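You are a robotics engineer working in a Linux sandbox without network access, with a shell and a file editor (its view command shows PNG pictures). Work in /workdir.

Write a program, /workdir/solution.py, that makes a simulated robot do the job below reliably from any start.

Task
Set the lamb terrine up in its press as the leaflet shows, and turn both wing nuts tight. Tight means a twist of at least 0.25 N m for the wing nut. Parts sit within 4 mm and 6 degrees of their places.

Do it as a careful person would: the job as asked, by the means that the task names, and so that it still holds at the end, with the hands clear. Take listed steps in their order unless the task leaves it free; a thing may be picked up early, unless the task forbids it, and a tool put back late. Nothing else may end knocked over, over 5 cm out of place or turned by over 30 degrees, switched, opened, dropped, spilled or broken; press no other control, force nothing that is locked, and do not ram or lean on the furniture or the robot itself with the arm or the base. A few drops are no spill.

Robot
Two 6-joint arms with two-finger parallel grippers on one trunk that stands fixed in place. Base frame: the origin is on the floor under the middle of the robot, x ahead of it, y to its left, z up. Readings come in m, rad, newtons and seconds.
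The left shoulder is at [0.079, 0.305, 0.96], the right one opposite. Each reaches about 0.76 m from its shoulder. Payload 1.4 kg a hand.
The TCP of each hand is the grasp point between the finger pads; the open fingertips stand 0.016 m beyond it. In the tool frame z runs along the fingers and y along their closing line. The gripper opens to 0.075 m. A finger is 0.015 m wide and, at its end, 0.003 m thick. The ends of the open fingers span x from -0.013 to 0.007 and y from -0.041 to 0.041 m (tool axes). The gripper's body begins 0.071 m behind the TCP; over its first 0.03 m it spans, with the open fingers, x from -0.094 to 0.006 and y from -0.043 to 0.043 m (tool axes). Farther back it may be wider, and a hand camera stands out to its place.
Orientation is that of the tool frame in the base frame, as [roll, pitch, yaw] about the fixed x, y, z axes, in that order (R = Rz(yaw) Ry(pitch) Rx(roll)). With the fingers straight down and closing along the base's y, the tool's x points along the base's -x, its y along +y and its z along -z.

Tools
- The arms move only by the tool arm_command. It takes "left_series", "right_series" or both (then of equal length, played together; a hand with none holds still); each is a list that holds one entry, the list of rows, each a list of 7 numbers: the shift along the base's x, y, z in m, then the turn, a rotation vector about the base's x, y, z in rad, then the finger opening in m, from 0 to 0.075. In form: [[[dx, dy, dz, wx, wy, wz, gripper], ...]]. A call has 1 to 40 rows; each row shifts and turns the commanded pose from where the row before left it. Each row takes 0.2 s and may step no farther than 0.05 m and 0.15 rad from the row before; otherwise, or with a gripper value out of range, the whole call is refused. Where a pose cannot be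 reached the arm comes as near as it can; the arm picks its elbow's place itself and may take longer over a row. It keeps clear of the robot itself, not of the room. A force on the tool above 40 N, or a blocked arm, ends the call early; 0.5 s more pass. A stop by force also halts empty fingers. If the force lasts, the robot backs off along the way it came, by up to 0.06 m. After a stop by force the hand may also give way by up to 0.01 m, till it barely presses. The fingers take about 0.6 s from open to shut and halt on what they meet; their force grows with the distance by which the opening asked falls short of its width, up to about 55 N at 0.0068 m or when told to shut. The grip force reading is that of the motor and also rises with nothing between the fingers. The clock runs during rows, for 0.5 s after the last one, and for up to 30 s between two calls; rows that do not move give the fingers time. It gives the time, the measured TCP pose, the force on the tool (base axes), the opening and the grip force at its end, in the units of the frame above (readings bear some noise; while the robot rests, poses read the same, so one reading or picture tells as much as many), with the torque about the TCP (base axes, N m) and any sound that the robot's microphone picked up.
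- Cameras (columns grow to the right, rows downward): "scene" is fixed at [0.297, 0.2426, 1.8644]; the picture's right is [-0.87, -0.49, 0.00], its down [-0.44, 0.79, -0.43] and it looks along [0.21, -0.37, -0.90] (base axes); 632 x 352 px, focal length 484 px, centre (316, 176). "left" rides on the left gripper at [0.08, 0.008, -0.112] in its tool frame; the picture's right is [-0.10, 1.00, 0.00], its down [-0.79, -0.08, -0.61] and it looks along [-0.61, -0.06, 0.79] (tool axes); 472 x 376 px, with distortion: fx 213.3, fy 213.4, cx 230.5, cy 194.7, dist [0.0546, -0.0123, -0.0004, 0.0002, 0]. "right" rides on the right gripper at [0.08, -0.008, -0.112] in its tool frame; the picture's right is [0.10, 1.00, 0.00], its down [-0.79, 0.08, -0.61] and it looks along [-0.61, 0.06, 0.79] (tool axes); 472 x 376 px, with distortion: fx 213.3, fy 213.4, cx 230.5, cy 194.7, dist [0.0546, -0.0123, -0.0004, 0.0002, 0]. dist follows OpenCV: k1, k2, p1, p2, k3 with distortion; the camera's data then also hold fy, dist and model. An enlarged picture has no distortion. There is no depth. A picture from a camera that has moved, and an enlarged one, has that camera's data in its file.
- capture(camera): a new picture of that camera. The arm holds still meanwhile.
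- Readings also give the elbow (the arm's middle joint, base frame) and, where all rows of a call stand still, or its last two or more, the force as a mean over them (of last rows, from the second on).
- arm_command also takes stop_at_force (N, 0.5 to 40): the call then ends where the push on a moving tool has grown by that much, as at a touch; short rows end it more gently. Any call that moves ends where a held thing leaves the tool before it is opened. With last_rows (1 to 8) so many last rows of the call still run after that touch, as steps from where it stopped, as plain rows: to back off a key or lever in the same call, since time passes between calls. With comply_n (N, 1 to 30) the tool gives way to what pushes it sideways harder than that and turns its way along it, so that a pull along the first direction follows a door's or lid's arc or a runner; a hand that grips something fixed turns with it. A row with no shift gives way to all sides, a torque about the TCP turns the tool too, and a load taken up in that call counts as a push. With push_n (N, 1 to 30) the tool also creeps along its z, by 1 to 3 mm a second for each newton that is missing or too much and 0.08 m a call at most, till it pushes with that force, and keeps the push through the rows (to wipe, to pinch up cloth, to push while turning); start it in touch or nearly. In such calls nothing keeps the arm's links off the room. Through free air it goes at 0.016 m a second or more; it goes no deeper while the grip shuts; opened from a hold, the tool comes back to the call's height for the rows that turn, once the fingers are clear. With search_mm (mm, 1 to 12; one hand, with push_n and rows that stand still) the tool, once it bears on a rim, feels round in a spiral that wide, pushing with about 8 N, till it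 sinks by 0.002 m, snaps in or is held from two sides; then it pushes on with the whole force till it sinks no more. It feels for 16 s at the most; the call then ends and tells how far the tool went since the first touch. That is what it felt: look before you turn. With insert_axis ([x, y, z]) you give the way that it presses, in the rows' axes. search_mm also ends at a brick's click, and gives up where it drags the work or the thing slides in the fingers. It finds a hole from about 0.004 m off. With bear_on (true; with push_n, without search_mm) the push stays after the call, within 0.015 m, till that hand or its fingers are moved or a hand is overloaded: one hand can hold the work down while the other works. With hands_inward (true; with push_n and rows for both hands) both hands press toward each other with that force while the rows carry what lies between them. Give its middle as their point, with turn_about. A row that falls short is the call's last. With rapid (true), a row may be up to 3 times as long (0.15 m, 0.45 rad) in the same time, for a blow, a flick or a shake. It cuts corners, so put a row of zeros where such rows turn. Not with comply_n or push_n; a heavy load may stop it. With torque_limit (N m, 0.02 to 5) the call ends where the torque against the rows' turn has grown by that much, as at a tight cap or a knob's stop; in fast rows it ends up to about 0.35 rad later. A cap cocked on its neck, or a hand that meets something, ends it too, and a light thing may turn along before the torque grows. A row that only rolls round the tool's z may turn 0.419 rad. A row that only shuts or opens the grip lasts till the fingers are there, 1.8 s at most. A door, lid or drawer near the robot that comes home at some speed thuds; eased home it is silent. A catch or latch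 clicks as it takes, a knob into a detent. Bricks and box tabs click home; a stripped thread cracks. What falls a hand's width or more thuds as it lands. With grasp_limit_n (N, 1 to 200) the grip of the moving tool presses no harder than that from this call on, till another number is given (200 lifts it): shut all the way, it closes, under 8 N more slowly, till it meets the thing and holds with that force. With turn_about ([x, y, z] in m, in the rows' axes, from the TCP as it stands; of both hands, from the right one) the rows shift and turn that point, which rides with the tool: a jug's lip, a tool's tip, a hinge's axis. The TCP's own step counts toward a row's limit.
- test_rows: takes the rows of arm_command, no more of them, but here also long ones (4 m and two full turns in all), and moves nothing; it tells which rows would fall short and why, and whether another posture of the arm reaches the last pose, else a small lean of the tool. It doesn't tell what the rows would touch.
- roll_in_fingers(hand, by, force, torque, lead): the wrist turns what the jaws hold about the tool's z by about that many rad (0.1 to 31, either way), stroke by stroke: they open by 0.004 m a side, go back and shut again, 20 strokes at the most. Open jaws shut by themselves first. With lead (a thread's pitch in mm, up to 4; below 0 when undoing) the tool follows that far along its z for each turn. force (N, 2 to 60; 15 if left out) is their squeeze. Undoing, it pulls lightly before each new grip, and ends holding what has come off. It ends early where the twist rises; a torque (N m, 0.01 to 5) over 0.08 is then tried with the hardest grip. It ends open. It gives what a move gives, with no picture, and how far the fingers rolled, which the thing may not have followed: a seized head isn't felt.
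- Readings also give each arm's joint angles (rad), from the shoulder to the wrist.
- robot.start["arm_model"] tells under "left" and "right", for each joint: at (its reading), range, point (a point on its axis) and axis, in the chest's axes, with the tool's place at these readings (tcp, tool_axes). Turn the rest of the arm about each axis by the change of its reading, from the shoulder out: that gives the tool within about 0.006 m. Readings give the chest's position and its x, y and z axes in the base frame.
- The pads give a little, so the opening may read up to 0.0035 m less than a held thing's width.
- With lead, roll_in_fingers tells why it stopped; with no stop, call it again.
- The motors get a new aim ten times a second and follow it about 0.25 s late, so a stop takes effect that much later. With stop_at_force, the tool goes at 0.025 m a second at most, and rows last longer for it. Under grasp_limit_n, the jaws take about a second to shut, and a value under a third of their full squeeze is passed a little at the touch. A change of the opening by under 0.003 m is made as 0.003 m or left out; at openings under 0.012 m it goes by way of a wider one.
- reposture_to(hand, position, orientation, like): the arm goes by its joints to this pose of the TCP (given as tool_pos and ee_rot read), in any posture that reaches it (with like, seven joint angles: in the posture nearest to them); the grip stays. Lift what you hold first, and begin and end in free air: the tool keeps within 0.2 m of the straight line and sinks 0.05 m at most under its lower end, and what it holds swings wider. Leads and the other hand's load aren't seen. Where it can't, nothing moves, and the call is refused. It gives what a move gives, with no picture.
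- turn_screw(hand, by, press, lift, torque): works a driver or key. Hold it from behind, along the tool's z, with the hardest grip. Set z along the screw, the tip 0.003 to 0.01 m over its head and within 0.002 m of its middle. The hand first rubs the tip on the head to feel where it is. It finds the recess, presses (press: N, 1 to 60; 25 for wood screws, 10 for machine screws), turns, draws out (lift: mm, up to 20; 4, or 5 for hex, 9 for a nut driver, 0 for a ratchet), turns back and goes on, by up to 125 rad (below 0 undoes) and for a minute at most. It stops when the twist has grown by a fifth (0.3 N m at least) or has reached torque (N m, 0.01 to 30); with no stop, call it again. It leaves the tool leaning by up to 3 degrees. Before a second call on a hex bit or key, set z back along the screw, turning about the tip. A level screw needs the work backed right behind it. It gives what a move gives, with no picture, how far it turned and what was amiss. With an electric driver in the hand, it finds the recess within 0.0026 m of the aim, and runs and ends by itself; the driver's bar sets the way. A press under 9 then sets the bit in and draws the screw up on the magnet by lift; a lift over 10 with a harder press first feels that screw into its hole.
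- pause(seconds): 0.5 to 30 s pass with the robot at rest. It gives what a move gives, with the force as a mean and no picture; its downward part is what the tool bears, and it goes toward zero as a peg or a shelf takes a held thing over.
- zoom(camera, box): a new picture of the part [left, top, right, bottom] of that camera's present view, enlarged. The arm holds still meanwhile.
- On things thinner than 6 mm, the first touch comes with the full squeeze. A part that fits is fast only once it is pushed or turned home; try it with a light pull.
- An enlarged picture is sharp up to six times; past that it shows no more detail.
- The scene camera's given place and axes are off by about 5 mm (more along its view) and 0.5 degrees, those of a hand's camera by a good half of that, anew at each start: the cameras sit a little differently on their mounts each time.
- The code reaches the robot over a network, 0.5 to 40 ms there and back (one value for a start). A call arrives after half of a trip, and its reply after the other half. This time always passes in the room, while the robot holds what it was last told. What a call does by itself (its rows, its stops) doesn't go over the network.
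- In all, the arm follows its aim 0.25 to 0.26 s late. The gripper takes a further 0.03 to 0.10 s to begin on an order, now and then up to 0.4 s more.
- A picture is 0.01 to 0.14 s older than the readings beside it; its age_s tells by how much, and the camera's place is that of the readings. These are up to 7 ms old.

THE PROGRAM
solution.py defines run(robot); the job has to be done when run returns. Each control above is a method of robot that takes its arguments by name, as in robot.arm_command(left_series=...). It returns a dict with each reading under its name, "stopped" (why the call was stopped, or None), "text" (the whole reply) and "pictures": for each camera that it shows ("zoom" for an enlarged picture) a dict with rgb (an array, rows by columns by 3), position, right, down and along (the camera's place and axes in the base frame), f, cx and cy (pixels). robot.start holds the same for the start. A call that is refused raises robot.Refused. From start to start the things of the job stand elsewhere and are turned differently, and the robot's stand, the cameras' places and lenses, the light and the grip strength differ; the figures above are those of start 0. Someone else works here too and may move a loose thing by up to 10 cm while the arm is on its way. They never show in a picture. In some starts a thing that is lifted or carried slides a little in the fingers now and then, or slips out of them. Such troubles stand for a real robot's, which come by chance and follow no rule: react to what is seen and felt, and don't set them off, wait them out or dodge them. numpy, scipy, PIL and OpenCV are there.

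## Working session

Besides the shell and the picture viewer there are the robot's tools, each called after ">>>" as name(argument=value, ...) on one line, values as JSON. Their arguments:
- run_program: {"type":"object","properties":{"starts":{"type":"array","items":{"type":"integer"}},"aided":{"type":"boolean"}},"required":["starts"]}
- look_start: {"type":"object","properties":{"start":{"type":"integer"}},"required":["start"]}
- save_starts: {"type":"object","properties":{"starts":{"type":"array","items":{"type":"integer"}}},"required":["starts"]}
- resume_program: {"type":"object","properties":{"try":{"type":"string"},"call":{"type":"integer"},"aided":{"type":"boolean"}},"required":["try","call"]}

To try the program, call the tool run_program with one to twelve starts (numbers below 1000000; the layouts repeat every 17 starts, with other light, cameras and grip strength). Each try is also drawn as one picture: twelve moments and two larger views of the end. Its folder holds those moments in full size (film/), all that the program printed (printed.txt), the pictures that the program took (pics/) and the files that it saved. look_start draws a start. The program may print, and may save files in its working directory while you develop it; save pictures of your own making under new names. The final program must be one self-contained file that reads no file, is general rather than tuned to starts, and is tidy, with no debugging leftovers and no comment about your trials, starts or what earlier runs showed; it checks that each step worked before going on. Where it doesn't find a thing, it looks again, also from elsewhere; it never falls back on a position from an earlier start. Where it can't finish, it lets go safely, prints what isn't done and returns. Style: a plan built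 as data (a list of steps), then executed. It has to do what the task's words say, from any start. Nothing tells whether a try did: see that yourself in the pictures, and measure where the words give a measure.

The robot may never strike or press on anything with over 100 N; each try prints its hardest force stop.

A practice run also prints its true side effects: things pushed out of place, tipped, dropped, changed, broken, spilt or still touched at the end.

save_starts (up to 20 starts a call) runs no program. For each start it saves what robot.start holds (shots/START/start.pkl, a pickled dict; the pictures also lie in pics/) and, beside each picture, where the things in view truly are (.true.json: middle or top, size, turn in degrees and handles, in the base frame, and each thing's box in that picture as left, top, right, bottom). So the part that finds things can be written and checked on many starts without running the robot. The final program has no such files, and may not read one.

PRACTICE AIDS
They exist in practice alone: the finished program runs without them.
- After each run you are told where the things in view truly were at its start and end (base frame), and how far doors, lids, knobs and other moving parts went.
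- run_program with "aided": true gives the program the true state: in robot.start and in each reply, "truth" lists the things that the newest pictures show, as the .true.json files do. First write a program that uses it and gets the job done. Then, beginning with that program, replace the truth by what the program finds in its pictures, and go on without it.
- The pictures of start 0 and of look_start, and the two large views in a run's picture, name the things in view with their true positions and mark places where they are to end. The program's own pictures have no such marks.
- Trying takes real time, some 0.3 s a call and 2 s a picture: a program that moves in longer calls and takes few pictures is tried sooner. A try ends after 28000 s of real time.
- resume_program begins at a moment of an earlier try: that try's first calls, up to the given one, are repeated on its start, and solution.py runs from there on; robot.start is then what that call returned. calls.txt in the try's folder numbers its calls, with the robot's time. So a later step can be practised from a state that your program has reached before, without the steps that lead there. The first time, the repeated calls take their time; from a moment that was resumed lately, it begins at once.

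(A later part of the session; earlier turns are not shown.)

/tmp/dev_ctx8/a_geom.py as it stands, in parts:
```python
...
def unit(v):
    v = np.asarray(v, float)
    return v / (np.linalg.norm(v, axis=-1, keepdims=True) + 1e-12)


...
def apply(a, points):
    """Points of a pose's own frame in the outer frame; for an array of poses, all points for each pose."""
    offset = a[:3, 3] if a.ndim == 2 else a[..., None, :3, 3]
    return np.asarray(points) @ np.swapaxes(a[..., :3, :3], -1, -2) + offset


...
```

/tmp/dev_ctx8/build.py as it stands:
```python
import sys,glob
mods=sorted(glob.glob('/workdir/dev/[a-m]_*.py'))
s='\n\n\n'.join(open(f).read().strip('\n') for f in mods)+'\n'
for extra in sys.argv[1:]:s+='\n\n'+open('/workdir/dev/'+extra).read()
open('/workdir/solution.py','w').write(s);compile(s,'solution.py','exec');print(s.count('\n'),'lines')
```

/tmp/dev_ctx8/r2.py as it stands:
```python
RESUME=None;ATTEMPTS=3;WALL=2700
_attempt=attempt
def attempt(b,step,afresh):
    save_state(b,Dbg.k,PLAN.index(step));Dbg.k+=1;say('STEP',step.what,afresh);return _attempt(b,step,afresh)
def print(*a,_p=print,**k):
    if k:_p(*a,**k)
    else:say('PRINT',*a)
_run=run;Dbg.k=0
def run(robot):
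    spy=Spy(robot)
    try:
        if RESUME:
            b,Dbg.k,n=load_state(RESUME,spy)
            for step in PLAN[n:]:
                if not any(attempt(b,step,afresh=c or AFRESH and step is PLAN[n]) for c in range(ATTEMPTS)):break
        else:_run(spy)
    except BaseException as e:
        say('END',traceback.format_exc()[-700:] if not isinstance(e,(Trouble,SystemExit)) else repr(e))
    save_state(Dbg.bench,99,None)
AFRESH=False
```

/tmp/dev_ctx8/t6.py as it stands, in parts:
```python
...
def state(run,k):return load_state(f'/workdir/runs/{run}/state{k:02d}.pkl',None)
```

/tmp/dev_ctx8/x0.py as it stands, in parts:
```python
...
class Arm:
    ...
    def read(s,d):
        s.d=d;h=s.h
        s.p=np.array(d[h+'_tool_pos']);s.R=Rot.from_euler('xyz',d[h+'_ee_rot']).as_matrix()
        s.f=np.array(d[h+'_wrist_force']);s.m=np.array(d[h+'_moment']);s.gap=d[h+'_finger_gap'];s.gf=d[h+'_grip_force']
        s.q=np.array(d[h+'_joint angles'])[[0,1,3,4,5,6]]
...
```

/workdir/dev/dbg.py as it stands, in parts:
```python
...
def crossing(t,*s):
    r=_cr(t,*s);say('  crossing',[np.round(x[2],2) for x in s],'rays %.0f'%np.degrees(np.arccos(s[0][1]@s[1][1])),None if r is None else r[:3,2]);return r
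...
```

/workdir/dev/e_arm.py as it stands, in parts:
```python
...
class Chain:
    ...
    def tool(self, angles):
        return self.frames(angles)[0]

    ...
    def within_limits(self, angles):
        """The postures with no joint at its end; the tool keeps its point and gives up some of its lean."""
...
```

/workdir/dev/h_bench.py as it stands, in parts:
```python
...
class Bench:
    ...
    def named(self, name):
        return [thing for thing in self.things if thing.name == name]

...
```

```bash
cd /workdir/dev && cat e_arm.py h_bench.py
```

```text
# ---------------------------------------------------------------- arms

def spins(axis, angles):
    """Rotation matrices about one coordinate axis, for an array of angles."""
    i, j = (axis + 1) % 3, (axis + 2) % 3
    out = np.zeros(np.shape(angles) + (3, 3))
    out[..., axis, axis] = 1
    out[..., i, i] = out[..., j, j] = np.cos(angles)
    out[..., j, i] = np.sin(angles)
    out[..., i, j] = -out[..., j, i]
    return out


class Chain:
    """One arm's kinematics. Angles count from the posture with the arm ahead and the fingers straight down."""
    JOINTS = [0, 1, 3, 4, 5, 6]
    AXES = [2, 1, 1, 1, 0, 2]
    REFERENCE = np.array([0, 0, 1, 1, 1, 0]) * np.pi / 2

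    def __init__(self, model, chest):
        at, limits, points, axes = (np.array(model[key])[self.JOINTS] for key in ("at", "range", "point", "axis"))
        moved, places, signs = pose(chest), [], []
        for point, axis, angle, k in zip(points, unit(axes), self.REFERENCE - at, self.AXES):
            places.append(apply(moved, point))
            signs.append(np.sign(moved[k, :3] @ axis))
            moved = moved @ pose(point, turn(axis * angle)) @ pose(-point)
        wrist = np.array([places[5][0], places[0][1], places[4][2]])
        self.limits = np.sort((limits - self.REFERENCE[:, None]) * np.array(signs)[:, None], 1)
        self.foot = places[0]
        self.links = np.diff([*places[:4], wrist, wrist, apply(moved, model["tcp"])], axis=0) * [1, 0, 1]
        self.down = np.diag([-1.0, 1.0, -1.0])
        self.slants = np.arctan2(self.links[1:3, 0], self.links[1:3, 2])
        self.straight = self.slants[0] - self.slants[1]

    def frames(self, angles):
        """For postures, the tool's pose and each joint's place and axis."""
        angles = np.asarray(angles, float)
        rotation, place, places, axes = np.eye(3), self.foot + np.zeros(angles.shape[:-1] + (3,)), [], []
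        for k, axis in enumerate(self.AXES):
            rotation = rotation @ spins(axis, angles[..., k])
            places.append(place)
            axes.append(rotation[..., axis])
            place = place + rotation @ self.links[k]
        return pose(place, rotation @ self.down), np.stack(places, -2), np.stack(axes, -2)

    def tool(self, angles):
        return self.frames(angles)[0]

    def solve(self, tools):
        """The postures for tool poses, and how far each stays from full stretch (about rad; below zero if beyond)."""
        rotation = tools[..., :3, :3] @ self.down
        wrist = tools[..., :3, 3] - rotation @ self.links[5] - self.foot
        heading = np.arctan2(wrist[..., 1], wrist[..., 0])
        local = spins(2, -heading) @ rotation
        pitch = np.arctan2(local[..., 0, 2], local[..., 2, 2])
        side = np.arcsin(np.clip(-local[..., 1, 2], -1, 1))
        roll = np.arctan2(local[..., 1, 0], local[..., 1, 1])
        span = (spins(2, -heading) @ wrist[..., None])[..., 0] - spins(1, pitch) @ self.links[3] - self.links[0]
        upper, fore = np.linalg.norm(self.links[1:3], axis=1)
        length = np.maximum(np.linalg.norm(span, axis=-1), 1e-6)
        bend = np.arccos(np.clip((length ** 2 - upper ** 2 - fore ** 2) / (2 * upper * fore), -1, 1))
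        slope = np.arctan2(span[..., 0], span[..., 2]) - np.arctan2(fore * np.sin(bend), upper + fore * np.cos(bend))
        shoulder, elbow = slope - self.slants[0], bend + self.straight
        angles = np.stack([heading, shoulder, elbow, wrap(pitch - shoulder - elbow), side, roll], -1)
        return angles, 5 * (upper + fore - length)

    def margin(self, angles):
        return np.minimum(angles - self.limits[:, 0], self.limits[:, 1] - angles).min(-1)

    def within_limits(self, angles):
        """The postures with no joint at its end; the tool keeps its point and gives up some of its lean."""
        point = self.tool(angles)[:, :3, 3]
        for _ in range(3):
            angles = np.clip(angles, *(self.limits + [0.008, -0.008]).T)
            tool, places, axes = self.frames(angles)
            levers = np.cross(axes, tool[:, None, :3, 3] - places)[:, :3]
            angles[:, :3] += ((point - tool[:, :3, 3])[:, None] @ np.linalg.pinv(levers, 0.03))[:, 0]
        return angles


class Trunk:
    """The trunk, which stands a little off its reported pose. Its place takes reported poses to true ones."""

    def __init__(self, start, belief):
        self.chest, self.error = np.array(start["chest position"]), np.zeros(6)
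        belief.add(self, spread_of((8, 8, 4), (1, 1, 1.5)))

    def place(self, step=None):
        return nudged(np.eye(4), self.error + (0 if step is None else step[self.slot]), self.chest)

    def twists(self):
        return self.belief.rows(self, twist_about(self.chest))

    def correct(self, step):
        self.error = self.error + step[self.slot]


class Hand:
    """One arm: what it reads, what it was last told, and how far its readings are believed to be off.

    Its errors are, for each joint, an offset, a flex under gravity and a play, and a small wander of the tool."""
    STIFFNESS = np.array([80, 80, 80, 10, 10, 10])
    WANDER = spread_of(1.0, 0.25)

    def __init__(self, name, start, trunk, belief):
        self.name, self.side, self.trunk = name, 1 if name == "left" else -1, trunk
        self.chain = Chain(start["arm_model"][name], trunk.chest)
        self.errors, self.play, self.trim, self.load = np.zeros(24), np.zeros(6), np.zeros(6), 0.0
        self.errors[6:12] = np.array([0, 0.5, 0.3, 7, 4, 0]) * 1e-3
        belief.add(self, np.r_[np.array([30, 25, 20, 45, 30, 30, 0, 1.2, 1.2, 3.5, 5, 3, *[2.5] * 6]) * 1e-3, self.WANDER])
        self.noted = np.zeros(6)
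        self.note(start)
        self.aim, self.opening, self.held = self.angles, WIDE_OPEN, None
        self.camera = Camera(name, start["pictures"][name], belief, self)
        self.rest = pose((0.09, self.side * 0.52, 1.0), turn(UP * self.side * 1.43) @ self.chain.down)

    def note(self, reply, way=()):
        """Takes in the readings of a reply, after a move by way of these postures."""
        self.gap, self.moment = reply[self.name + "_finger_gap"], np.array(reply[self.name + "_moment"])
        self.set_reading(pose(reply[self.name + "_tool_pos"],
                              Rotation.from_euler("xyz", reply[self.name + "_ee_rot"]).as_matrix()))
        changes = np.diff([self.noted, *way, self.angles], axis=0)
        for change in changes:
            self.play = np.clip(self.play + change / 0.01, -1, 1)
        self.wander(np.exp(-0.02 - np.linalg.norm(changes, axis=1).sum() / 0.4))
        self.noted = self.angles

    def holds(self, width):
        """Whether the fingers have shut on something of this width."""
        return -0.0035 < self.gap - width < 0.002 and self.gap > EMPTY

    def set_reading(self, read):
        self.read, self.angles = read, self.chain.solve(read)[0]

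    def wander(self, kept):
        """Forgets all but this share of the tool's wander."""
        self.errors[18:] *= kept
        self.belief.redefine(self, self.belief.rows(self, np.diag(np.r_[np.ones(18), np.full(6, kept)])))
        self.loosen(np.sqrt(1 - kept ** 2))

    def loosen(self, times):
        """Allows for so many times the usual wander."""
        self.belief.loosen(self.belief.rows(self, np.eye(24)[18:]).T * self.WANDER * times)

    def torques(self, angles, load=None):
        """The torques of gravity at the joints: of the arm's own weight, and of its load."""
        tool, places, axes = self.chain.frames(angles)
        load = self.load if load is None else load
        joint = np.moveaxis(places, -2, 0)
        weights = [(0.9, (joint[1] + joint[2]) / 2, 1), (0.9, (joint[2] + joint[3]) / 2, 2), (0.4, joint[3], 2),
                   (0.4, joint[5], 4), (0.9, tool[..., :3, :] @ [-0.03, 0, -0.12, 1], 5), (load, tool[..., :3, 3], 5)]
        lever = np.cross(-9.81 * UP, axes)
        torques = [mass * np.sum((point[..., None, :] - places) * lever, -1) * (np.arange(6) <= last)
                   for mass, point, last in weights]
        return sum(torques[:-1]), torques[-1]

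    def bias(self, angles, errors):
        return errors[:6] + errors[6:12] * sum(self.torques(angles)) + errors[12:18] * self.play

    def tool_at(self, angles, step=None):
        """Where the tool truly is at these readings."""
        errors = self.errors if step is None else self.errors + step[self.slot]
        tool = self.trunk.place(step) @ self.chain.tool(angles + self.bias(angles, errors))
        return pose(tool[..., :3, 3] + errors[18:21], turn(errors[21:]) @ tool[..., :3, :3])

    def place(self, step=None):
        return self.tool_at(self.angles, step)

    def twists(self):
        tool, places, axes = self.chain.frames(self.angles + self.bias(self.angles, self.errors))
        joints = np.c_[np.cross(places, axes), axes].T
        return self.trunk.twists() + self.belief.rows(self, np.c_[
            joints, joints * sum(self.torques(self.angles)), joints * self.play, twist_about(tool[:3, 3])])

    def correct(self, step):
        self.errors = self.errors + step[self.slot]

    def postures(self, tools, load=0.0):
        """About the readings at which the tool truly has these poses, and how far they stay from the arm's limits."""
        true, stretch = self.chain.solve(inverse(self.trunk.place()) @ tools)
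        angles = true - self.bias(self.angles, self.errors)
        margin = np.minimum(stretch, self.chain.margin(angles))
        if load > 0.15:
            aims = angles - self.torques(angles, load)[1] / self.STIFFNESS
            margin = np.minimum(margin, 0.025 + np.minimum(self.chain.margin(aims), aims[..., 2] - self.chain.straight))
        return angles, margin

    def exact(self, tools):
        """The readings at which the tool truly has these poses."""
        angles = first = self.postures(tools)[0]
        for _ in range(3):
            angles = angles + first - self.postures(self.tool_at(angles))[0]
        return angles

    def detour(self, angles, offset):
        """The postures on a straight way by this offset, and as far toward the shoulder as it takes to reach there."""
        tool = self.chain.tool(angles)
        offsets = offset + np.arange(0, 0.3, 0.01)[:, None] * unit((self.chain.foot - tool[:3, 3]) * [1, 1, 0])
        offset = offsets[np.argmax(self.chain.solve(shifted(tool, offsets))[1] > 0.08)] * offset.any()
        postures = self.chain.solve(shifted(tool, np.linspace(ORIGIN, offset, int(np.linalg.norm(offset) / 0.012) + 2)))[0]
        return np.clip(postures, *(self.chain.limits + [0.03, -0.03]).T)

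    def aims(self, postures, loads=None):
        """What the arm is to be told so that it comes to these postures in spite of its load and its friction."""
        return postures - self.torques(postures, loads)[1] / self.STIFFNESS + self.trim

    def told(self):
        """The posture that the present aim stands for."""
        posture = self.angles
        for _ in range(4):
            posture = posture + self.aim - self.aims(posture)
        return posture

    def recover_aim(self):
        """A call that ends early does not always say so; an arm in free air then lags far behind its aim."""
        needed = self.aims(self.angles)
        if self.load < 0.15 and np.linalg.norm(difference(*self.chain.tool([self.aim, needed]))[:3]) > 0.008:
            self.aim = self.aim + 0.6 * (needed - self.aim)

    def rows(self, aims, openings):
        """The rows from the present aim through these aims."""
        tools = self.chain.tool(np.vstack([self.aim, aims]))
        return np.c_[[difference(b, a) for a, b in zip(tools, tools[1:])], np.broadcast_to(openings, len(aims))]

    def arm_shape(self):
        """The forearm and the upper arm, roughly, in the base frame."""
        shape, joints = Shape(1), self.chain.frames(self.angles)[1]
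        for ends in (joints[1:3], joints[2:4]):
            shape.solid([end + 0.06 * sign * axis for end in ends for sign in (1, -1) for axis in np.eye(3)])
        return shape.finish(0.03)


def line(a, b, step, step_turn=0.1):
    """Poses from a, which is left out, straight to b."""
    change = difference(b, a)
    count = int(max(np.linalg.norm(change[:3]) / step, np.linalg.norm(change[3:]) / step_turn)) + 1
    return np.array([nudged(a, change * (k + 1) / count) for k in range(count)])

# ---------------------------------------------------------------- seeing and moving

class Trouble(Exception):
    """A step did not go as planned."""


WORK_AREA = (0.2, -0.47), (0.8, 0.42)
STOCK = ("mould board", "parts board", "base", "mould", "pan", "plate", "beam", "spring", "spring", "nut", "nut",
         "washer", "washer")
VIEWPOINTS = (0.27, 0.17, -0.3), (0.33, 0.36, -0.7), (0.33, 0.03, -0.3)
DETOURS = np.array([(x, y, z) for z in (0, 0.03, 0.07, 0.12, 0.18) for x, y in ((0, 0), (-0.1, 0), (-0.07, 0.07), (-0.07, -0.07))])
STAR = np.r_[np.eye(3), -np.eye(3)]

TABLE_TOP = blocks_shape(((0.15, -0.8, TABLE - 0.05), (1.1, 0.8, TABLE)))
PLATFORM = blocks_shape(((-0.2, -0.36, 0.5), (0.15, 0.36, 0.88)))
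POSTS = blocks_shape(*[((x - 0.004, -0.004, 0.03), (x + 0.004, 0.004, POST_TOP)) for x in (POST, -POST)])
FITTINGS = add_fittings(Shape(1)).finish()
# Other people's things stand beside the boards and behind them; these blocks are in the boards' frames.
LEFT_OF_BOARDS = blocks_shape(((-0.14, 0.165, 0), (0.06, 0.5, 0.07)), ((0.06, 0.15, 0), (0.18, 0.5, 0.135)))
RIGHT_OF_BOARDS = blocks_shape(((-0.12, -0.45, 0), (0.2, -0.157, 0.036)), ((-0.1, -0.45, 0), (0.2, -0.2, 0.07)))
BEHIND_BOARDS = blocks_shape(((0.33, -0.5, 0), (0.5, 0.8, 0.25)))


def area_round(point, half):
    return point[:2] - half, point[:2] + half


class Bench:
    """The robot at its table: its hands and cameras, the things of the job, and the ways to look and to move."""

    def __init__(self, robot):
        self.robot, self.belief = robot, Belief()
        trunk = Trunk(robot.start, self.belief)
        self.hands = [Hand(name, robot.start, trunk, self.belief) for name in ("left", "right")]
        self.scene = Camera("scene", robot.start["pictures"]["scene"], self.belief)
        kinds = make_kinds()
        self.things = [Thing(name, kinds[name], self.belief) for name in STOCK]
        self.boards, self.base = self.things[:2], self.things[2]
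        self.unchecked, self.phantoms, self.tight = list(self.hands), [], False

    def named(self, name):
        return [thing for thing in self.things if thing.name == name]

    def known(self):
        return [thing for thing in self.things if thing.pose is not None]

    def seated(self):
        return [thing for thing in self.things if thing.seat]

    def solids(self, without=()):
        return [(thing.shape, thing.place()) for thing in self.known() if thing not in without and not thing.hand]

    def floors(self):
        """What loose things may lie on."""
        return [(thing.shape, thing.place()) for thing in self.known()
                if thing in self.boards or thing is self.base or thing.seat and not thing.kind.small]

    def surroundings(self):
        zones = [(PLATFORM, np.eye(4))]
        for shape, board in zip((LEFT_OF_BOARDS, RIGHT_OF_BOARDS, BEHIND_BOARDS), self.boards + self.boards[1:]):
            if board.pose is not None:
                zones.append((shape, flat_pose(*board.pose[:2, 3], TABLE, 0)))
        return zones

    def obstacles(self, without=()):
        return self.solids(without) + self.surroundings() + [(TABLE_TOP, np.eye(4))]

    # ---- moving

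    def send(self, series, loads=None, **options):
        """Plays {hand: (postures, openings)}. Returns why the move was stopped, if it was."""
        aims = {hand: hand.chain.within_limits(hand.aims(np.array(postures), loads)) for hand, (postures, _) in series.items()}
        rows = {hand: hand.rows(aims[hand], openings) for hand, (_, openings) in series.items()}
        for first in range(0, max(map(len, rows.values())), 40):
            reply = self.robot.arm_command(
                **{hand.name + "_series": [rows[hand][first:first + 40].tolist()] for hand in series}, **options)
            if reply["stopped"]:
                break
        for hand, (postures, _) in series.items():
            hand.note(reply, postures[:-4] if len(postures) > 9 and not reply["stopped"] else ())
            hand.aim, hand.opening = hand.angles if reply["stopped"] else aims[hand][-1], rows[hand][-1, 6]
        return reply["stopped"]

    def follow(self, ways, speed=0.03):
        """Moves {hand: postures} through these postures, with this mean step for a row and a gentle start and end."""
        paths = {hand: np.vstack([hand.told(), way]) for hand, way in ways.items()}
        lengths = 1e-6
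        for hand, path in paths.items():
            tools = hand.chain.tool(path)
            steps = np.array([difference(b, a) for a, b in zip(tools, tools[1:])])
            lengths = np.maximum(lengths, np.max([np.linalg.norm(steps[:, :3], axis=1) / speed,
                                                  np.linalg.norm(steps[:, 3:], axis=1) / min(0.085, 5 * speed),
                                                  np.abs(np.diff(path, axis=0)).max(1) / 0.1], axis=0))
        marks = np.r_[0, np.cumsum(lengths)]
        times = np.linspace(0, 1, int(marks[-1]) + 2)[1:]
        times = np.r_[times - np.sin(2 * np.pi * times) / (4 * np.pi), 1] * marks[-1]
        stopped = self.send({hand: (np.transpose([np.interp(times, marks, joint) for joint in path.T]), hand.opening)
                             for hand, path in paths.items()})
        if stopped:
            raise Trouble(f"a move was stopped: {stopped}")

    def slide(self, goals, speed=0.012):
        """Moves the hands in {hand: tool} straight to their goals."""
        count = max(len(line(hand.place(), tool, 0.01)) for hand, tool in goals.items())
        starts = {hand: hand.tool_at(hand.told()) for hand in goals}
        self.follow({hand: hand.exact(np.array([nudged(start, difference(goals[hand], start) * share)
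                                                for share in np.arange(1, count + 1) / count]))
                     for hand, start in starts.items()}, speed)

    def settle(self, goals, tolerance=0.6 * MM, tries=4):
        """Trims the aims until the hands in {hand: tool} are at their goals."""
        for _ in range(tries):
            if all(np.linalg.norm(difference(tool, hand.place()) * [1, 1, 0.6, 0.06, 0.06, 0.06]) < tolerance
                   for hand, tool in goals.items()):
                break
            for hand, tool in goals.items():
                hand.trim = np.clip(hand.aim + 0.8 * (hand.exact(tool) - hand.angles) - hand.aims(hand.exact(tool))
                                    + hand.trim, -0.07, 0.07)
            self.follow({hand: [hand.exact(tool)] for hand, tool in goals.items()}, 0.01)

    def bear(self, hands, load):
        """Lets hands that stand still bear this load (kg), or press down if it is below zero."""
        for hand in hands:
            hand.load = load
            hand.trim = np.zeros(6)
        self.follow({hand: [hand.angles] for hand in hands}, 0.008)

    def set_fingers(self, openings):
        self.send({hand: ([hand.told()] * 2, opening) for hand, opening in openings.items()})

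    def room(self, hand, tools, obstacles, within):
        """How far the hand and what it holds stay from the obstacles at these poses."""
        gap = clearance(gripper_shape(round(max(hand.gap, hand.opening) / MM)), tools, obstacles, within)
        if hand.held:
            gap = np.minimum(gap, clearance(hand.held.shape, tools @ hand.held.pose, obstacles, within))
        return gap

    def travel(self, hand, tool, margin=0.025):
        """Moves the tool to a pose by the shortest way that keeps clear of everything."""
        other = self.other(hand)
        obstacles = self.obstacles() + [(gripper_shape(75), other.place()), (other.arm_shape(), np.eye(4))]
        ends = np.array([hand.angles, hand.exact(tool)])
        end_tools = hand.tool_at(ends)
        end_room = self.room(hand, end_tools, obstacles, margin)

        def lack(way):
            """The share of the wanted room that is missing on a way, squared."""
            tools = hand.tool_at(way)
            away = np.linalg.norm(tools[:, None, :3, 3] - end_tools[:, :3, 3], axis=2)
            wanted = np.clip((end_room - 0.002 + 0.1 * away).min(1), 0.002, margin)
            return np.max(np.maximum(0, 1 - self.room(hand, tools, obstacles, margin) / wanted)) ** 2

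        firsts, lasts = ([hand.detour(end, offset) for offset in DETOURS] for end in ends)
        bounds = np.add.outer(*[[lack(way) + 0.2 * np.linalg.norm(offset) for way, offset in zip(ways, DETOURS)]
                                for ways in (firsts, lasts)])
        best, least = None, 0.7
        for a, b in sorted(np.ndindex(bounds.shape), key=bounds.__getitem__)[:120]:
            if bounds[a, b] < least:
                middle = np.linspace(firsts[a][-1], lasts[b][-1], int(np.abs(lasts[b][-1] - firsts[a][-1]).max() / 0.03) + 2)
                price = bounds[a, b] + lack(middle)
                if price < least:
                    best, least = np.vstack([firsts[a], middle, lasts[b][::-1]]), price - 0.01
        if best is None:
            raise Trouble("there is no clear way for the hand")
        hand.trim = np.zeros(6)
        self.follow({hand: best})
        hand.recover_aim()

    def other(self, hand):
        return self.hands[hand is self.hands[0]]

    def retire(self, hand):
        if np.linalg.norm(difference(hand.rest, hand.read)[:3]) > 0.08:
            self.travel(hand, hand.rest)

    # ---- looking

    def picture(self, camera, box=None):
        reply = self.robot.zoom(camera=camera.name, box=box) if box else self.robot.capture(camera=camera.name)
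        picture = reply["pictures"]["zoom" if box else camera.name]
        if camera.hand:
            camera.hand.set_reading(camera_pose(picture) @ inverse(camera.mount))
        return picture

    def observe(self, view, camera, wanted=()):
        """Takes in what a view shows of all known things. Returns the support of those that should show."""
        back, shown = inverse(camera.place()), [thing for thing in wanted if thing not in self.things]
        for thing in self.known():
            points = apply(back @ thing.place(), thing.shape.skin)
            if view.inside(view.project(points[points[:, 2] > 0.02]), -10).any():
                shown.append(thing)
        covers = []
        for hand in self.hands:
            own = hand is camera.hand
            if not own or not any(isinstance(thing, Fingers) for thing in wanted):
                covers.append((gripper_shape(round(hand.gap / MM), not own), back @ hand.place(), MM if own else 0.008))
            if not own:
                covers.append((hand.arm_shape(), back, 0.01))
        supports = self.belief.observe(view, camera, shown, covers, wanted)
        for thing, support in supports.items():
            if camera.hand and support >= FOUND:
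                thing.merit = 1.0
        return supports

    def enlarge(self, camera, points, margin):
        box = camera.box((points[:, None] + margin * STAR).reshape(-1, 3))
        return View(*pinhole(self.picture(camera, box)), camera.cast)

    def look(self, camera, thing, focus=None):
        """Enlarges the thing, or these points. Returns the thing's support."""
        points = apply(thing.place(), thing.shape.hull) if focus is None else focus
        view = self.enlarge(camera, points, 0.006 + 2.5 * self.belief.doubt(thing, camera))
        return self.observe(view, camera, [thing]).get(thing, 0.0)

    def panorama(self, camera, grid):
        """A sharp view of the work area, put together from enlarged pictures."""
        wide = self.picture(camera)
        camera.cast = View(*pinhole(wide)).white()
        cell = np.array(wide["rgb"].shape[1::-1]) // grid
        points = np.stack(np.meshgrid(*np.linspace(*WORK_AREA, 30).T, [TABLE, TABLE + 0.07]), -1).reshape(-1, 3)
        cells = [corner for corner in np.unique(camera.pixels(points) // cell, axis=0) if 0 <= min(corner) <= max(corner) < grid]
        tiles = [self.picture(camera, [int(edge) for edge in np.r_[corner * cell, (corner + 1) * cell]]) for corner in cells]
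        return View(*mosaic(wide, tiles, grid), camera.cast)

    def lay(self, thing):
        """Takes in that a loose thing rests on what is under it, and level if it can."""
        place, shape = thing.place(), thing.shape
        floors = [] if thing in self.boards else [floor for floor in self.floors() if floor[0] is not shape]
        axis = place[:3, 2] * np.sign(place[2, 2] + 1e-9)
        level = lowered(shape, nudged(place, np.r_[ORIGIN, turn_vector(align(axis, UP))], thing.centre()), floors)
        rows = self.belief.rows(thing, np.eye(6))
        if axis[2] > np.cos((20 if thing.kind.small else 8) * DEG) and steadiness(shape, level, floors) > 1.5 * MM:
            misses = np.r_[apply(level, shape.middle) - thing.centre(), difference(level, place)[3:]]
            self.belief.tie(rows[2:5], misses[2:5], spread_of(0.3, 0.02 / shape.size)[2:5])
        elif thing.kind.small:
            heading = unit(axis * [1, 1, 0])
            if thing.kind.round and abs(axis[2]) < 0.3 and np.ptp(ground(floors, thing.centre() + 0.016 * np.outer([1, -1], heading))) < MM:
                self.belief.tie((np.cross(UP, heading) @ rows[3:])[None], axis[2:], [DEG])
            drops = [lowered(shape, shifted(place, 0.003 * way), floors)[2, 3] - place[2, 3] for way in STAR[[0, 1, 3, 4]]]
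            if np.ptp(drops) < 1.5 * MM or not min(drops) < 0 < max(drops):
                self.belief.tie(rows[2:3], np.array([min(drops, key=abs)]), [0.7 * MM])

    def seek(self, thing, view, camera, area, least=FOUND):
        """Searches a view for a thing. If it shows with at least this support, the thing is taken to be there."""
        board = thing in self.boards
        twins = [other.place() for other in (self.boards if board else self.named(thing.name))
                 if other is not thing and other.pose is not None]
        twins += [place for name, place in self.phantoms if name == thing.name and not camera.hand]
        floors = [] if board else [floor for floor in self.floors() if floor[0] is not thing.shape]
        place, support = find(thing.kind, view, camera.place(), area, floors, self.solids([thing]), twins,
                              self.belief.random, np.arange(-4, 5) * 0.05 if board else None)
        if support >= least:
            thing.merit = support
            thing.set(place, spread_of(2, 8) if thing.kind.small else spread_of(2, 1.5), camera)
            # A camera tells little about distance: the thing may lie anywhere along its ray.
            self.belief.loosen(self.belief.rows(thing, np.eye(6))[:3].T @ unit(thing.centre() - camera.place()[:3, 3])[:, None] * 0.006)
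            self.lay(thing)
        return support >= least

    def seek_boards(self, view, camera):
        """The boards look alike; the mould board is the left one."""
        if all([board.pose is not None or self.seek(board, view, camera, WORK_AREA) for board in self.boards]):
            middles = [board.centre() for board in self.boards]
            if middles[0][1] < middles[1][1]:
                self.boards[0].pose = self.boards[1].pose = None
                for board, middle in zip(self.boards, middles[::-1]):
                    self.seek(board, view, camera, area_round(middle, 0.05), SEEN)

    def search(self, camera, grid):
        """Looks for the missing things, and for those that the picture doesn't bear out."""
        view = self.panorama(camera, grid)
        supports = self.observe(view, camera)
        if any(board.pose is None for board in self.boards):
            self.seek_boards(view, camera)
        for thing in self.things[2:]:
            support = supports.get(thing, thing.merit)
            if thing.pose is None:
                self.seek(thing, view, camera, WORK_AREA)
            elif (support < FOUND or thing.merit < SURE) and not (thing.seat or thing is self.base and self.seated()):
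                if not self.seek(thing, view, camera, WORK_AREA, max(FOUND, support + 0.08)) and support < SUPPORTED:
                    thing.pose = None
        self.observe(view, camera)

    def calibrate(self, hand):
        """Finds how the hand's camera sits, from its own fingers and from the things that are known."""
        for opening in (0.03, WIDE_OPEN):
            self.set_fingers({hand: opening})
            fingers = Fingers(hand)
            self.look(hand.camera, fingers, apply(hand.place(), fingers.shape.point))

    def survey(self):
        """Looks over the table, from more and more places, until every thing is found."""
        for hand in self.hands:
            self.retire(hand)
        self.search(self.scene, 4)
        for (x, y, yaw), hand in itertools.product(VIEWPOINTS, self.hands):
            if len(self.known()) < len(self.things) or hand in self.unchecked:
                self.travel(hand, pose((x, hand.side * y, 1.0), turn(UP * hand.side * yaw) @ hand.chain.down))
                wide = View(*pinhole(self.picture(hand.camera)))
                self.observe(wide, hand.camera)
                if hand in self.unchecked:
                    hand.camera.cast = wide.white()
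                    self.calibrate(hand)
                    self.unchecked.remove(hand)
                self.search(hand.camera, 3)
                self.retire(hand)
        missing = [thing.name for thing in self.things if thing.pose is None]
        if missing:
            raise Trouble("not found: " + ", ".join(missing))
```

```bash
cd /workdir/dev && export OMP_NUM_THREADS=1 OPENBLAS_NUM_THREADS=1; cat t1.py t6.py lg.sh
time python t1.py 0 6
```

```text
exec(open('/workdir/dev/lib.py').read())
K=make_kinds();rng=np.random.default_rng(0);ims=[]
for f in sorted(glob.glob('/workdir/runs/0*/survey.pkl'))[int(sys.argv[1]):int(sys.argv[2])]:
    D=pickle.load(open(f,'rb'));t0=time.time();cast=View(*pinhole(D['wide'])).white();v=View(*mosaic(D['wide'],[p for b,p in D['tiles']],4),cast);C=camera_pose(D['wide'])
    solids=[];got={};line_=''
    for n in STOCK+('spring','nut','washer'):
        extra=len(solids)>=13
        taken=got.get(n,[]) if n!='parts board' else got['mould board']
        p,s=find(K[n],v,C,WORK_AREA,solids[:3],solids,taken,rng,np.arange(-4,5)*.05 if 'board' in n else None)
        if p is None:line_+=f' {n[:3]} NONE';continue
        got.setdefault(n,[]).append(p);solids.append((K[n].shape,p));c=apply(p,K[n].shape.middle)
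        tr=[t for t in D['start']['truth']+D['truth'] if TN.get(t['name'])==n or 'board' in n and 'board' in TN.get(t['name'],'')]
        e=min([np.linalg.norm(t['centre']-c) for t in tr]+[1])
        line_+=' %s%s%2.0f'%('|'*(len(solids)==14),n[:3] if e<.022 else n[:3].upper()+'!',s*100)
    print(f[-13:-11],'%.0fs'%(time.time()-t0),line_,flush=True)
# helpers for offline work with saved states
import os
_src=open('/workdir/dev/lib.py').read();exec(_src)
_d=open('/workdir/dev/dbg.py').read();import io,traceback
class Spy:pass
exec(_d[_d.index('def load_state'):_d.index('def brief')])
class Dbg:pass
def state(run,k):return load_state(f'/workdir/runs/{run}/state{k:02d}.pkl',None)
#!/bin/bash
# lg.sh RUN [from-line-pattern] : compact log
f=/workdir/runs/$1/log.txt
sed -E 's/^ *([0-9]+) +([0-9]+) +[0-9]+ /\1 /; /  see /{s/ (mould_b|parts_b|base|mould|pan|plate|beam|spring|nut|washer) [01]\.[0-9]+//g}' $f | awk -v p="${2:-.}" 'f||$0~p{f=1;print}' | cut -c1-${3:-170}
17 29s  MOU!89 par88 bas57 mou91 pan77 pla83 bea81 spr84 spr81 nut79 nut77 was92 was91 spr NONE |NUT!28 was NONE
18 26s  MOU!98 par92 bas65 mou87 pan76 pla90 bea76 spr88 spr82 nut78 nut78 was94 was92 spr NONE |NUT!36 WAS!36
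19 29s  mou87 par78 bas57 mou94 pan77 pla91 bea79 spr83 spr74 nut76 nut72 was93 was93 spr NONE |NUT!30 WAS!51
20 29s  mou89 par90 bas56 mou94 pan77 pla90 bea77 spr90 spr80 nut82 nut80 was96 was96 spr NONE |NUT!36 WAS!55
21 25s  mou85 par73 bas64 mou91 pan79 pla89 bea77 spr83 spr81 nut83 nut80 was96 was95 spr NONE |NUT!30 WAS!37
22 27s  mou83 par90 bas62 mou90 pan72 pla87 bea78 spr86 spr86 nut86 nut81 was93 was91 spr NONE |NUT!29 WAS!44
real	2m47.556s
user	2m43.463s
sys	0m4.032s
```

```bash
cd /workdir/dev && export OMP_NUM_THREADS=1 OPENBLAS_NUM_THREADS=1; cat > /tmp/tt.py <<'E'
exec(open('/workdir/dev/t6.py').read())
b=state('021_start8',9)[0]
h=b.hands[0]
q=np.array([h.angles,h.angles]);q[1,3]=h.chain.limits[3,0]-0.03
r=h.chain.within_limits(q.copy());print(h.chain.limits.T,r-q,(h.chain.tool(r)-h.chain.tool(q))[:,:3,3]*1e3)
sp=b.named('spring')[0]
ax=unit(np.array([1,.3,.3]));p=np.array([.4,0,.75])
def sight(eye,mir):
    ray=unit(p-eye);a=ax-2*mir*(ax@ray)*ray
    return eye,ray,a
s1=sight(np.array([.3,0,.93]),1);s2=sight(np.array([.35,-.13,.9]),0)
pl=crossing(sp,s1,s2);print(pl[:3,2],ax,apply(pl,sp.shape.middle))
E
python /tmp/tt.py; sed -i 's/WALL=2700/WALL=5400/' r2.py; python build.py dbg.py r2.py; cat c_parts.py | sed -n 120,251p
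```

```text
[[-3.019 -1.536 -1.536 -3.107 -1.536 -2.059]
 [ 2.583  2.059  1.484 -0.035  1.536  2.059]] [[ 0.     0.     0.     0.     0.     0.   ]
 [ 0.    -0.023  0.013  0.038  0.     0.   ]] [[ 0.  0.  0.]
 [-0. -0. -0.]]
[0.92  0.275 0.28 ] [0.921 0.276 0.276] [ 0.4  -0.    0.75]
2811 lines
    add_tube(shape, 0.008, 0.0042, 0.0105, 0.0004)
    wing = np.array([(5.3, 2.0), (8.3, 2.5), (14, 3.9), (20.6, 10.4), (21.5, 13), (20.7, 17.4), (19.3, 19.1),
                     (17.2, 19.8), (10.3, 17.6), (5.3, 10.6)]) * MM
    for sign in (1, -1):
        rim = np.c_[sign * wing[:, 0], np.zeros(len(wing)), wing[:, 1]]
        for side in (Y_AXIS, -Y_AXIS):
            for a, b in zip(rim[1:], rim[2:]):
                shape.line(a + side * 0.0018, b + side * 0.0018, side, np.cross(Y_AXIS, b - a) * sign)
        for k in (4, 6):
            faces = (np.cross(Y_AXIS, rim[j + 1] - rim[j]) * sign for j in (k - 1, k))
            shape.line(rim[k] - Y_AXIS * 0.0018, rim[k] + Y_AXIS * 0.0018, *faces, kind=OUTLINE)
        shape.solid(np.r_[rim + Y_AXIS * 0.0018, rim - Y_AXIS * 0.0018])
    return shape.finish(0.004)


def add_fingers(shape, half):
    # Along the finger: its z, the x of its trailing edge and its thickness.
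    sections = np.array([(16, -6.1, 2.9), (-11.4, -30.9, 7.6), (-48, -69, 22.5), (-72, -94, 22.5)]) * MM
    outline = np.array([(5.3, 15.4, -30.5), (5.15, 7.63, -11.4), (4.95, 2.86, 16), (4.95, 0.1, 16), (-6.1, 0.05, 16),
                        (-25.1, 0.15, -5)]) * MM + Y_AXIS * half
    for sign in (1, -1):
        for pair in (sections[:2], sections[1:]):
            shape.solid([(x, sign * (half + y), z) for z, back, thick in pair for x in (back, 0.0051) for y in (0, thick)])
        for a, b, spacing in zip(outline, outline[1:], (1.5, 1, 0.25, 1, 1.5)):
            shape.line(a * [1, sign, 1], b * [1, sign, 1], X_AXIS, X_AXIS, spacing=spacing * MM)


@functools.lru_cache(maxsize=None)
def gripper_shape(gap_mm=None, outer=True):
    """The hand in its tool frame: with fingers if a gap is given, and if outer with its camera, wrist and a margin."""
    shape, margin = Shape(0.001), 0.003 * outer
    if gap_mm is not None:
        add_fingers(shape, gap_mm * MM / 2)
    shape.block(X_AXIS * -0.044, 0.1 + 2 * margin, 0.086 + 2 * margin, -0.101, -0.071 + margin)
    shape.drum(X_AXIS * -0.044, 0.034 + margin, -0.17, -0.101)
    if outer:
        shape.block(X_AXIS * -0.044, 0.1, 0.09, -0.26, -0.17)
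        shape.block(X_AXIS * 0.04, 0.07, 0.03, -0.14, -0.118)
        shape.solid([(x * MM, y, z * MM) for x, z in ((95, -98), (64, -122), (111, -119), (80, -143))
                     for y in (0.026, -0.026)])
    return shape.finish(0.012)


class Grasp:
    """A way to hold a thing: the tool's pose in the thing's frame, with the point that the pads meet at."""

    def __init__(self, tool, point, width, opening, cost):
        self.tool, self.point, self.width, self.opening, self.cost = tool, np.array(point, float), width, opening, cost
        self.pinch = apply(inverse(tool), self.point)

    def moved(self, tool):
        """The same pinch with the tool at another pose in the thing's frame."""
        return Grasp(tool, apply(tool, self.pinch), self.width, self.opening, 0.0)


def pinches(points, width, opening, leans, depths, closing=Y_AXIS, cost=0.0, lean_cost=0.3, above=UP):
    """Grasps from above at these points, leaning about the closing line, with the tips so deep past the point."""
    grasps = []
    for point, lean, depth, sign in itertools.product(points, leans, depths, (1, -1)):
        along = turn(closing * lean * DEG) @ -above
        rotation = np.c_[np.cross(sign * closing, along), sign * closing, along]
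        tool = pose(np.array(point) + along * (depth - FINGERTIP), rotation) @ pose(X_AXIS * (0.0005 + 0.2 * depth))
        price = cost + lean_cost * (lean / 45) ** 2 + 8 * abs(point[0]) + 250 * (max(depths) - depth)
        grasps.append(Grasp(tool, point, width, opening, price))
    return grasps


class Kind:
    """What all things of one sort share: shape, colour, symmetry, ways to lie and to be held, and load on a hand."""

    def __init__(self, shape, colour, paint, spins=2, flips=False, rolls=(0,), grasps=(), load=0.02, skews=(), rocks=(),
                 ragged=False):
        self.shape, self.colour, self.grasps, self.load = shape, colour, list(grasps), load
        # A ragged thing follows its shape only roughly, so one view leaves its distance and its tilt open.
        self.ragged = ragged
        self.slack = spread_of((4, 0.2, 0.6), (0, 18, 2)) if ragged else spread_of(0.15, 0.012 / shape.size)
        # By how many degrees the closing line may be askew, and by how many a thing that is set down rights itself.
        self.skews, self.rocks = skews, rocks
        self.paint = np.array(list(itertools.product(*paint))) * MM
        self.round, self.small = spins > 2, shape.size < 0.06
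        self.rests = [turned(X_AXIS * roll * DEG) for roll in rolls]
        overturns = [np.eye(4), turned(X_AXIS * np.pi, shape.middle)][:1 + flips]
        self.symmetries = np.array([over @ turned(UP * 2 * np.pi * k / spins) for over in overturns for k in range(spins)])

    def support(self, contour, place):
        """How well a view bears out a thing of this kind at a place in the camera's frame (0 to 1)."""
        if not self.small:
            return contour.support()
        likeness = contour.view.likeness(contour.view.project(apply(place, self.paint)), self.colour).mean()
        close = contour.view.f * MM > 4 * place[2, 3]
        if close and self.ragged:
            return min(1.0, contour.support() * (0.3 + likeness))
        return contour.support() * min(1.0, (0.75 if close else 0.3) + 1.2 * likeness)


def make_kinds():
    def row(half, count):
        return np.linspace(-half, half, count)

    def along(offsets, z):
        return [(x * MM, 0, z * MM) for x in offsets]

    leans = range(-40, 41, 10)
    base = base_shape()
    posts = [grasp for heading in range(-60, 61, 10) for grasp in pinches(
        [(POST, 0, 0.125), (POST, 0, 0.105)], 0.008, 0.045, range(-85, 86, 5), [0.016], turn(UP * heading * DEG)[0],
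        lean_cost=0)]
    room = clearance(gripper_shape(45), np.array([grasp.tool for grasp in posts]), [(base, np.eye(4))])
    posts = list(itertools.compress(posts, room > 0.012))
    tips = pinches(along([0], 14), 0.043, 0.057, range(-130, 131, 10), [0.004, 0.0025], X_AXIS, lean_cost=0.05)
    hub = [grasp for side in (Y_AXIS, -Y_AXIS) for grasp in pinches(
        [side * 0.005 + UP * 0.0053], 0.0105, 0.021, range(-30, 31, 10), [0.004, 0.002], UP, 0.3, above=side)]
    return {
        "mould board": Kind(board_shape(0.22, False), PINE, (row(104, 6), row(129, 6), [10])),
        "parts board": Kind(board_shape(0.2, True), PINE, (row(94, 6), row(129, 6), [10]), spins=1),
        "base": Kind(base, GREEN, (row(120, 6), row(55, 4), [25]), load=1.075, grasps=posts),
        "pan": Kind(pan_shape(), STEEL, (row(70, 5), row(24, 3), [5]), load=0.2, skews=(5, 10, 15), grasps=pinches(
            [(x, 0.0435, 0.012) for x in (0, 0.012, -0.012)], 0.002, 0.013, leans, [0.0045])),
        "mould": Kind(mould_shape(), MEAT, (row(60, 6), row(14, 3), [46]), load=0.5, skews=(5, 10), grasps=pinches(
            along([0, 6, 12, 24], 50), 0.058, WIDE_OPEN, leans, [0.012])),
        "plate": Kind(plate_shape(), WALNUT, (row(44, 6), row(7, 3), [36]), load=0.1, skews=(6, 12), grasps=pinches(
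            along([0, 6, 15, 30], 29), 0.023, 0.038, leans, [0.01])),
        "beam": Kind(beam_shape(), WALNUT, (row(95, 8), row(10, 3), [16]), flips=True, rolls=(0, 30), load=0.1,
                     skews=(5, 10, 15), grasps=pinches(along([0, 30, 55], 9), 0.03, 0.045, leans, [0.006, 0.004])),
        "spring": Kind(tube_shape(0.0088, 0.0055, 0.03, 0.0005), BLUE, (row(5, 2), row(5, 2), [5, 15, 25]), 24, True,
                       (0, 90, 65), pinches(along([0], 20), 0.018, 0.03, range(0, 91, 10), [0.006, 0.004]), rocks=(5, 10), ragged=True),
        "washer": Kind(tube_shape(0.012, 0.0043, 0.003, 0.0002), STEEL, (row(6, 2), row(6, 2), [3]), 24, True,
                       grasps=pinches(along([0], 1.5), 0.024, 0.036, range(0, 51, 10), [0.004, 0.0008, -0.0003])),
        "nut": Kind(nut_shape(), BRASS, ([-16, -13, -10, 10, 13, 16], [0], [9, 13]), rolls=(0, 90), grasps=tips + hub,
                    skews=(5,), rocks=(8, 16)),
    }
```

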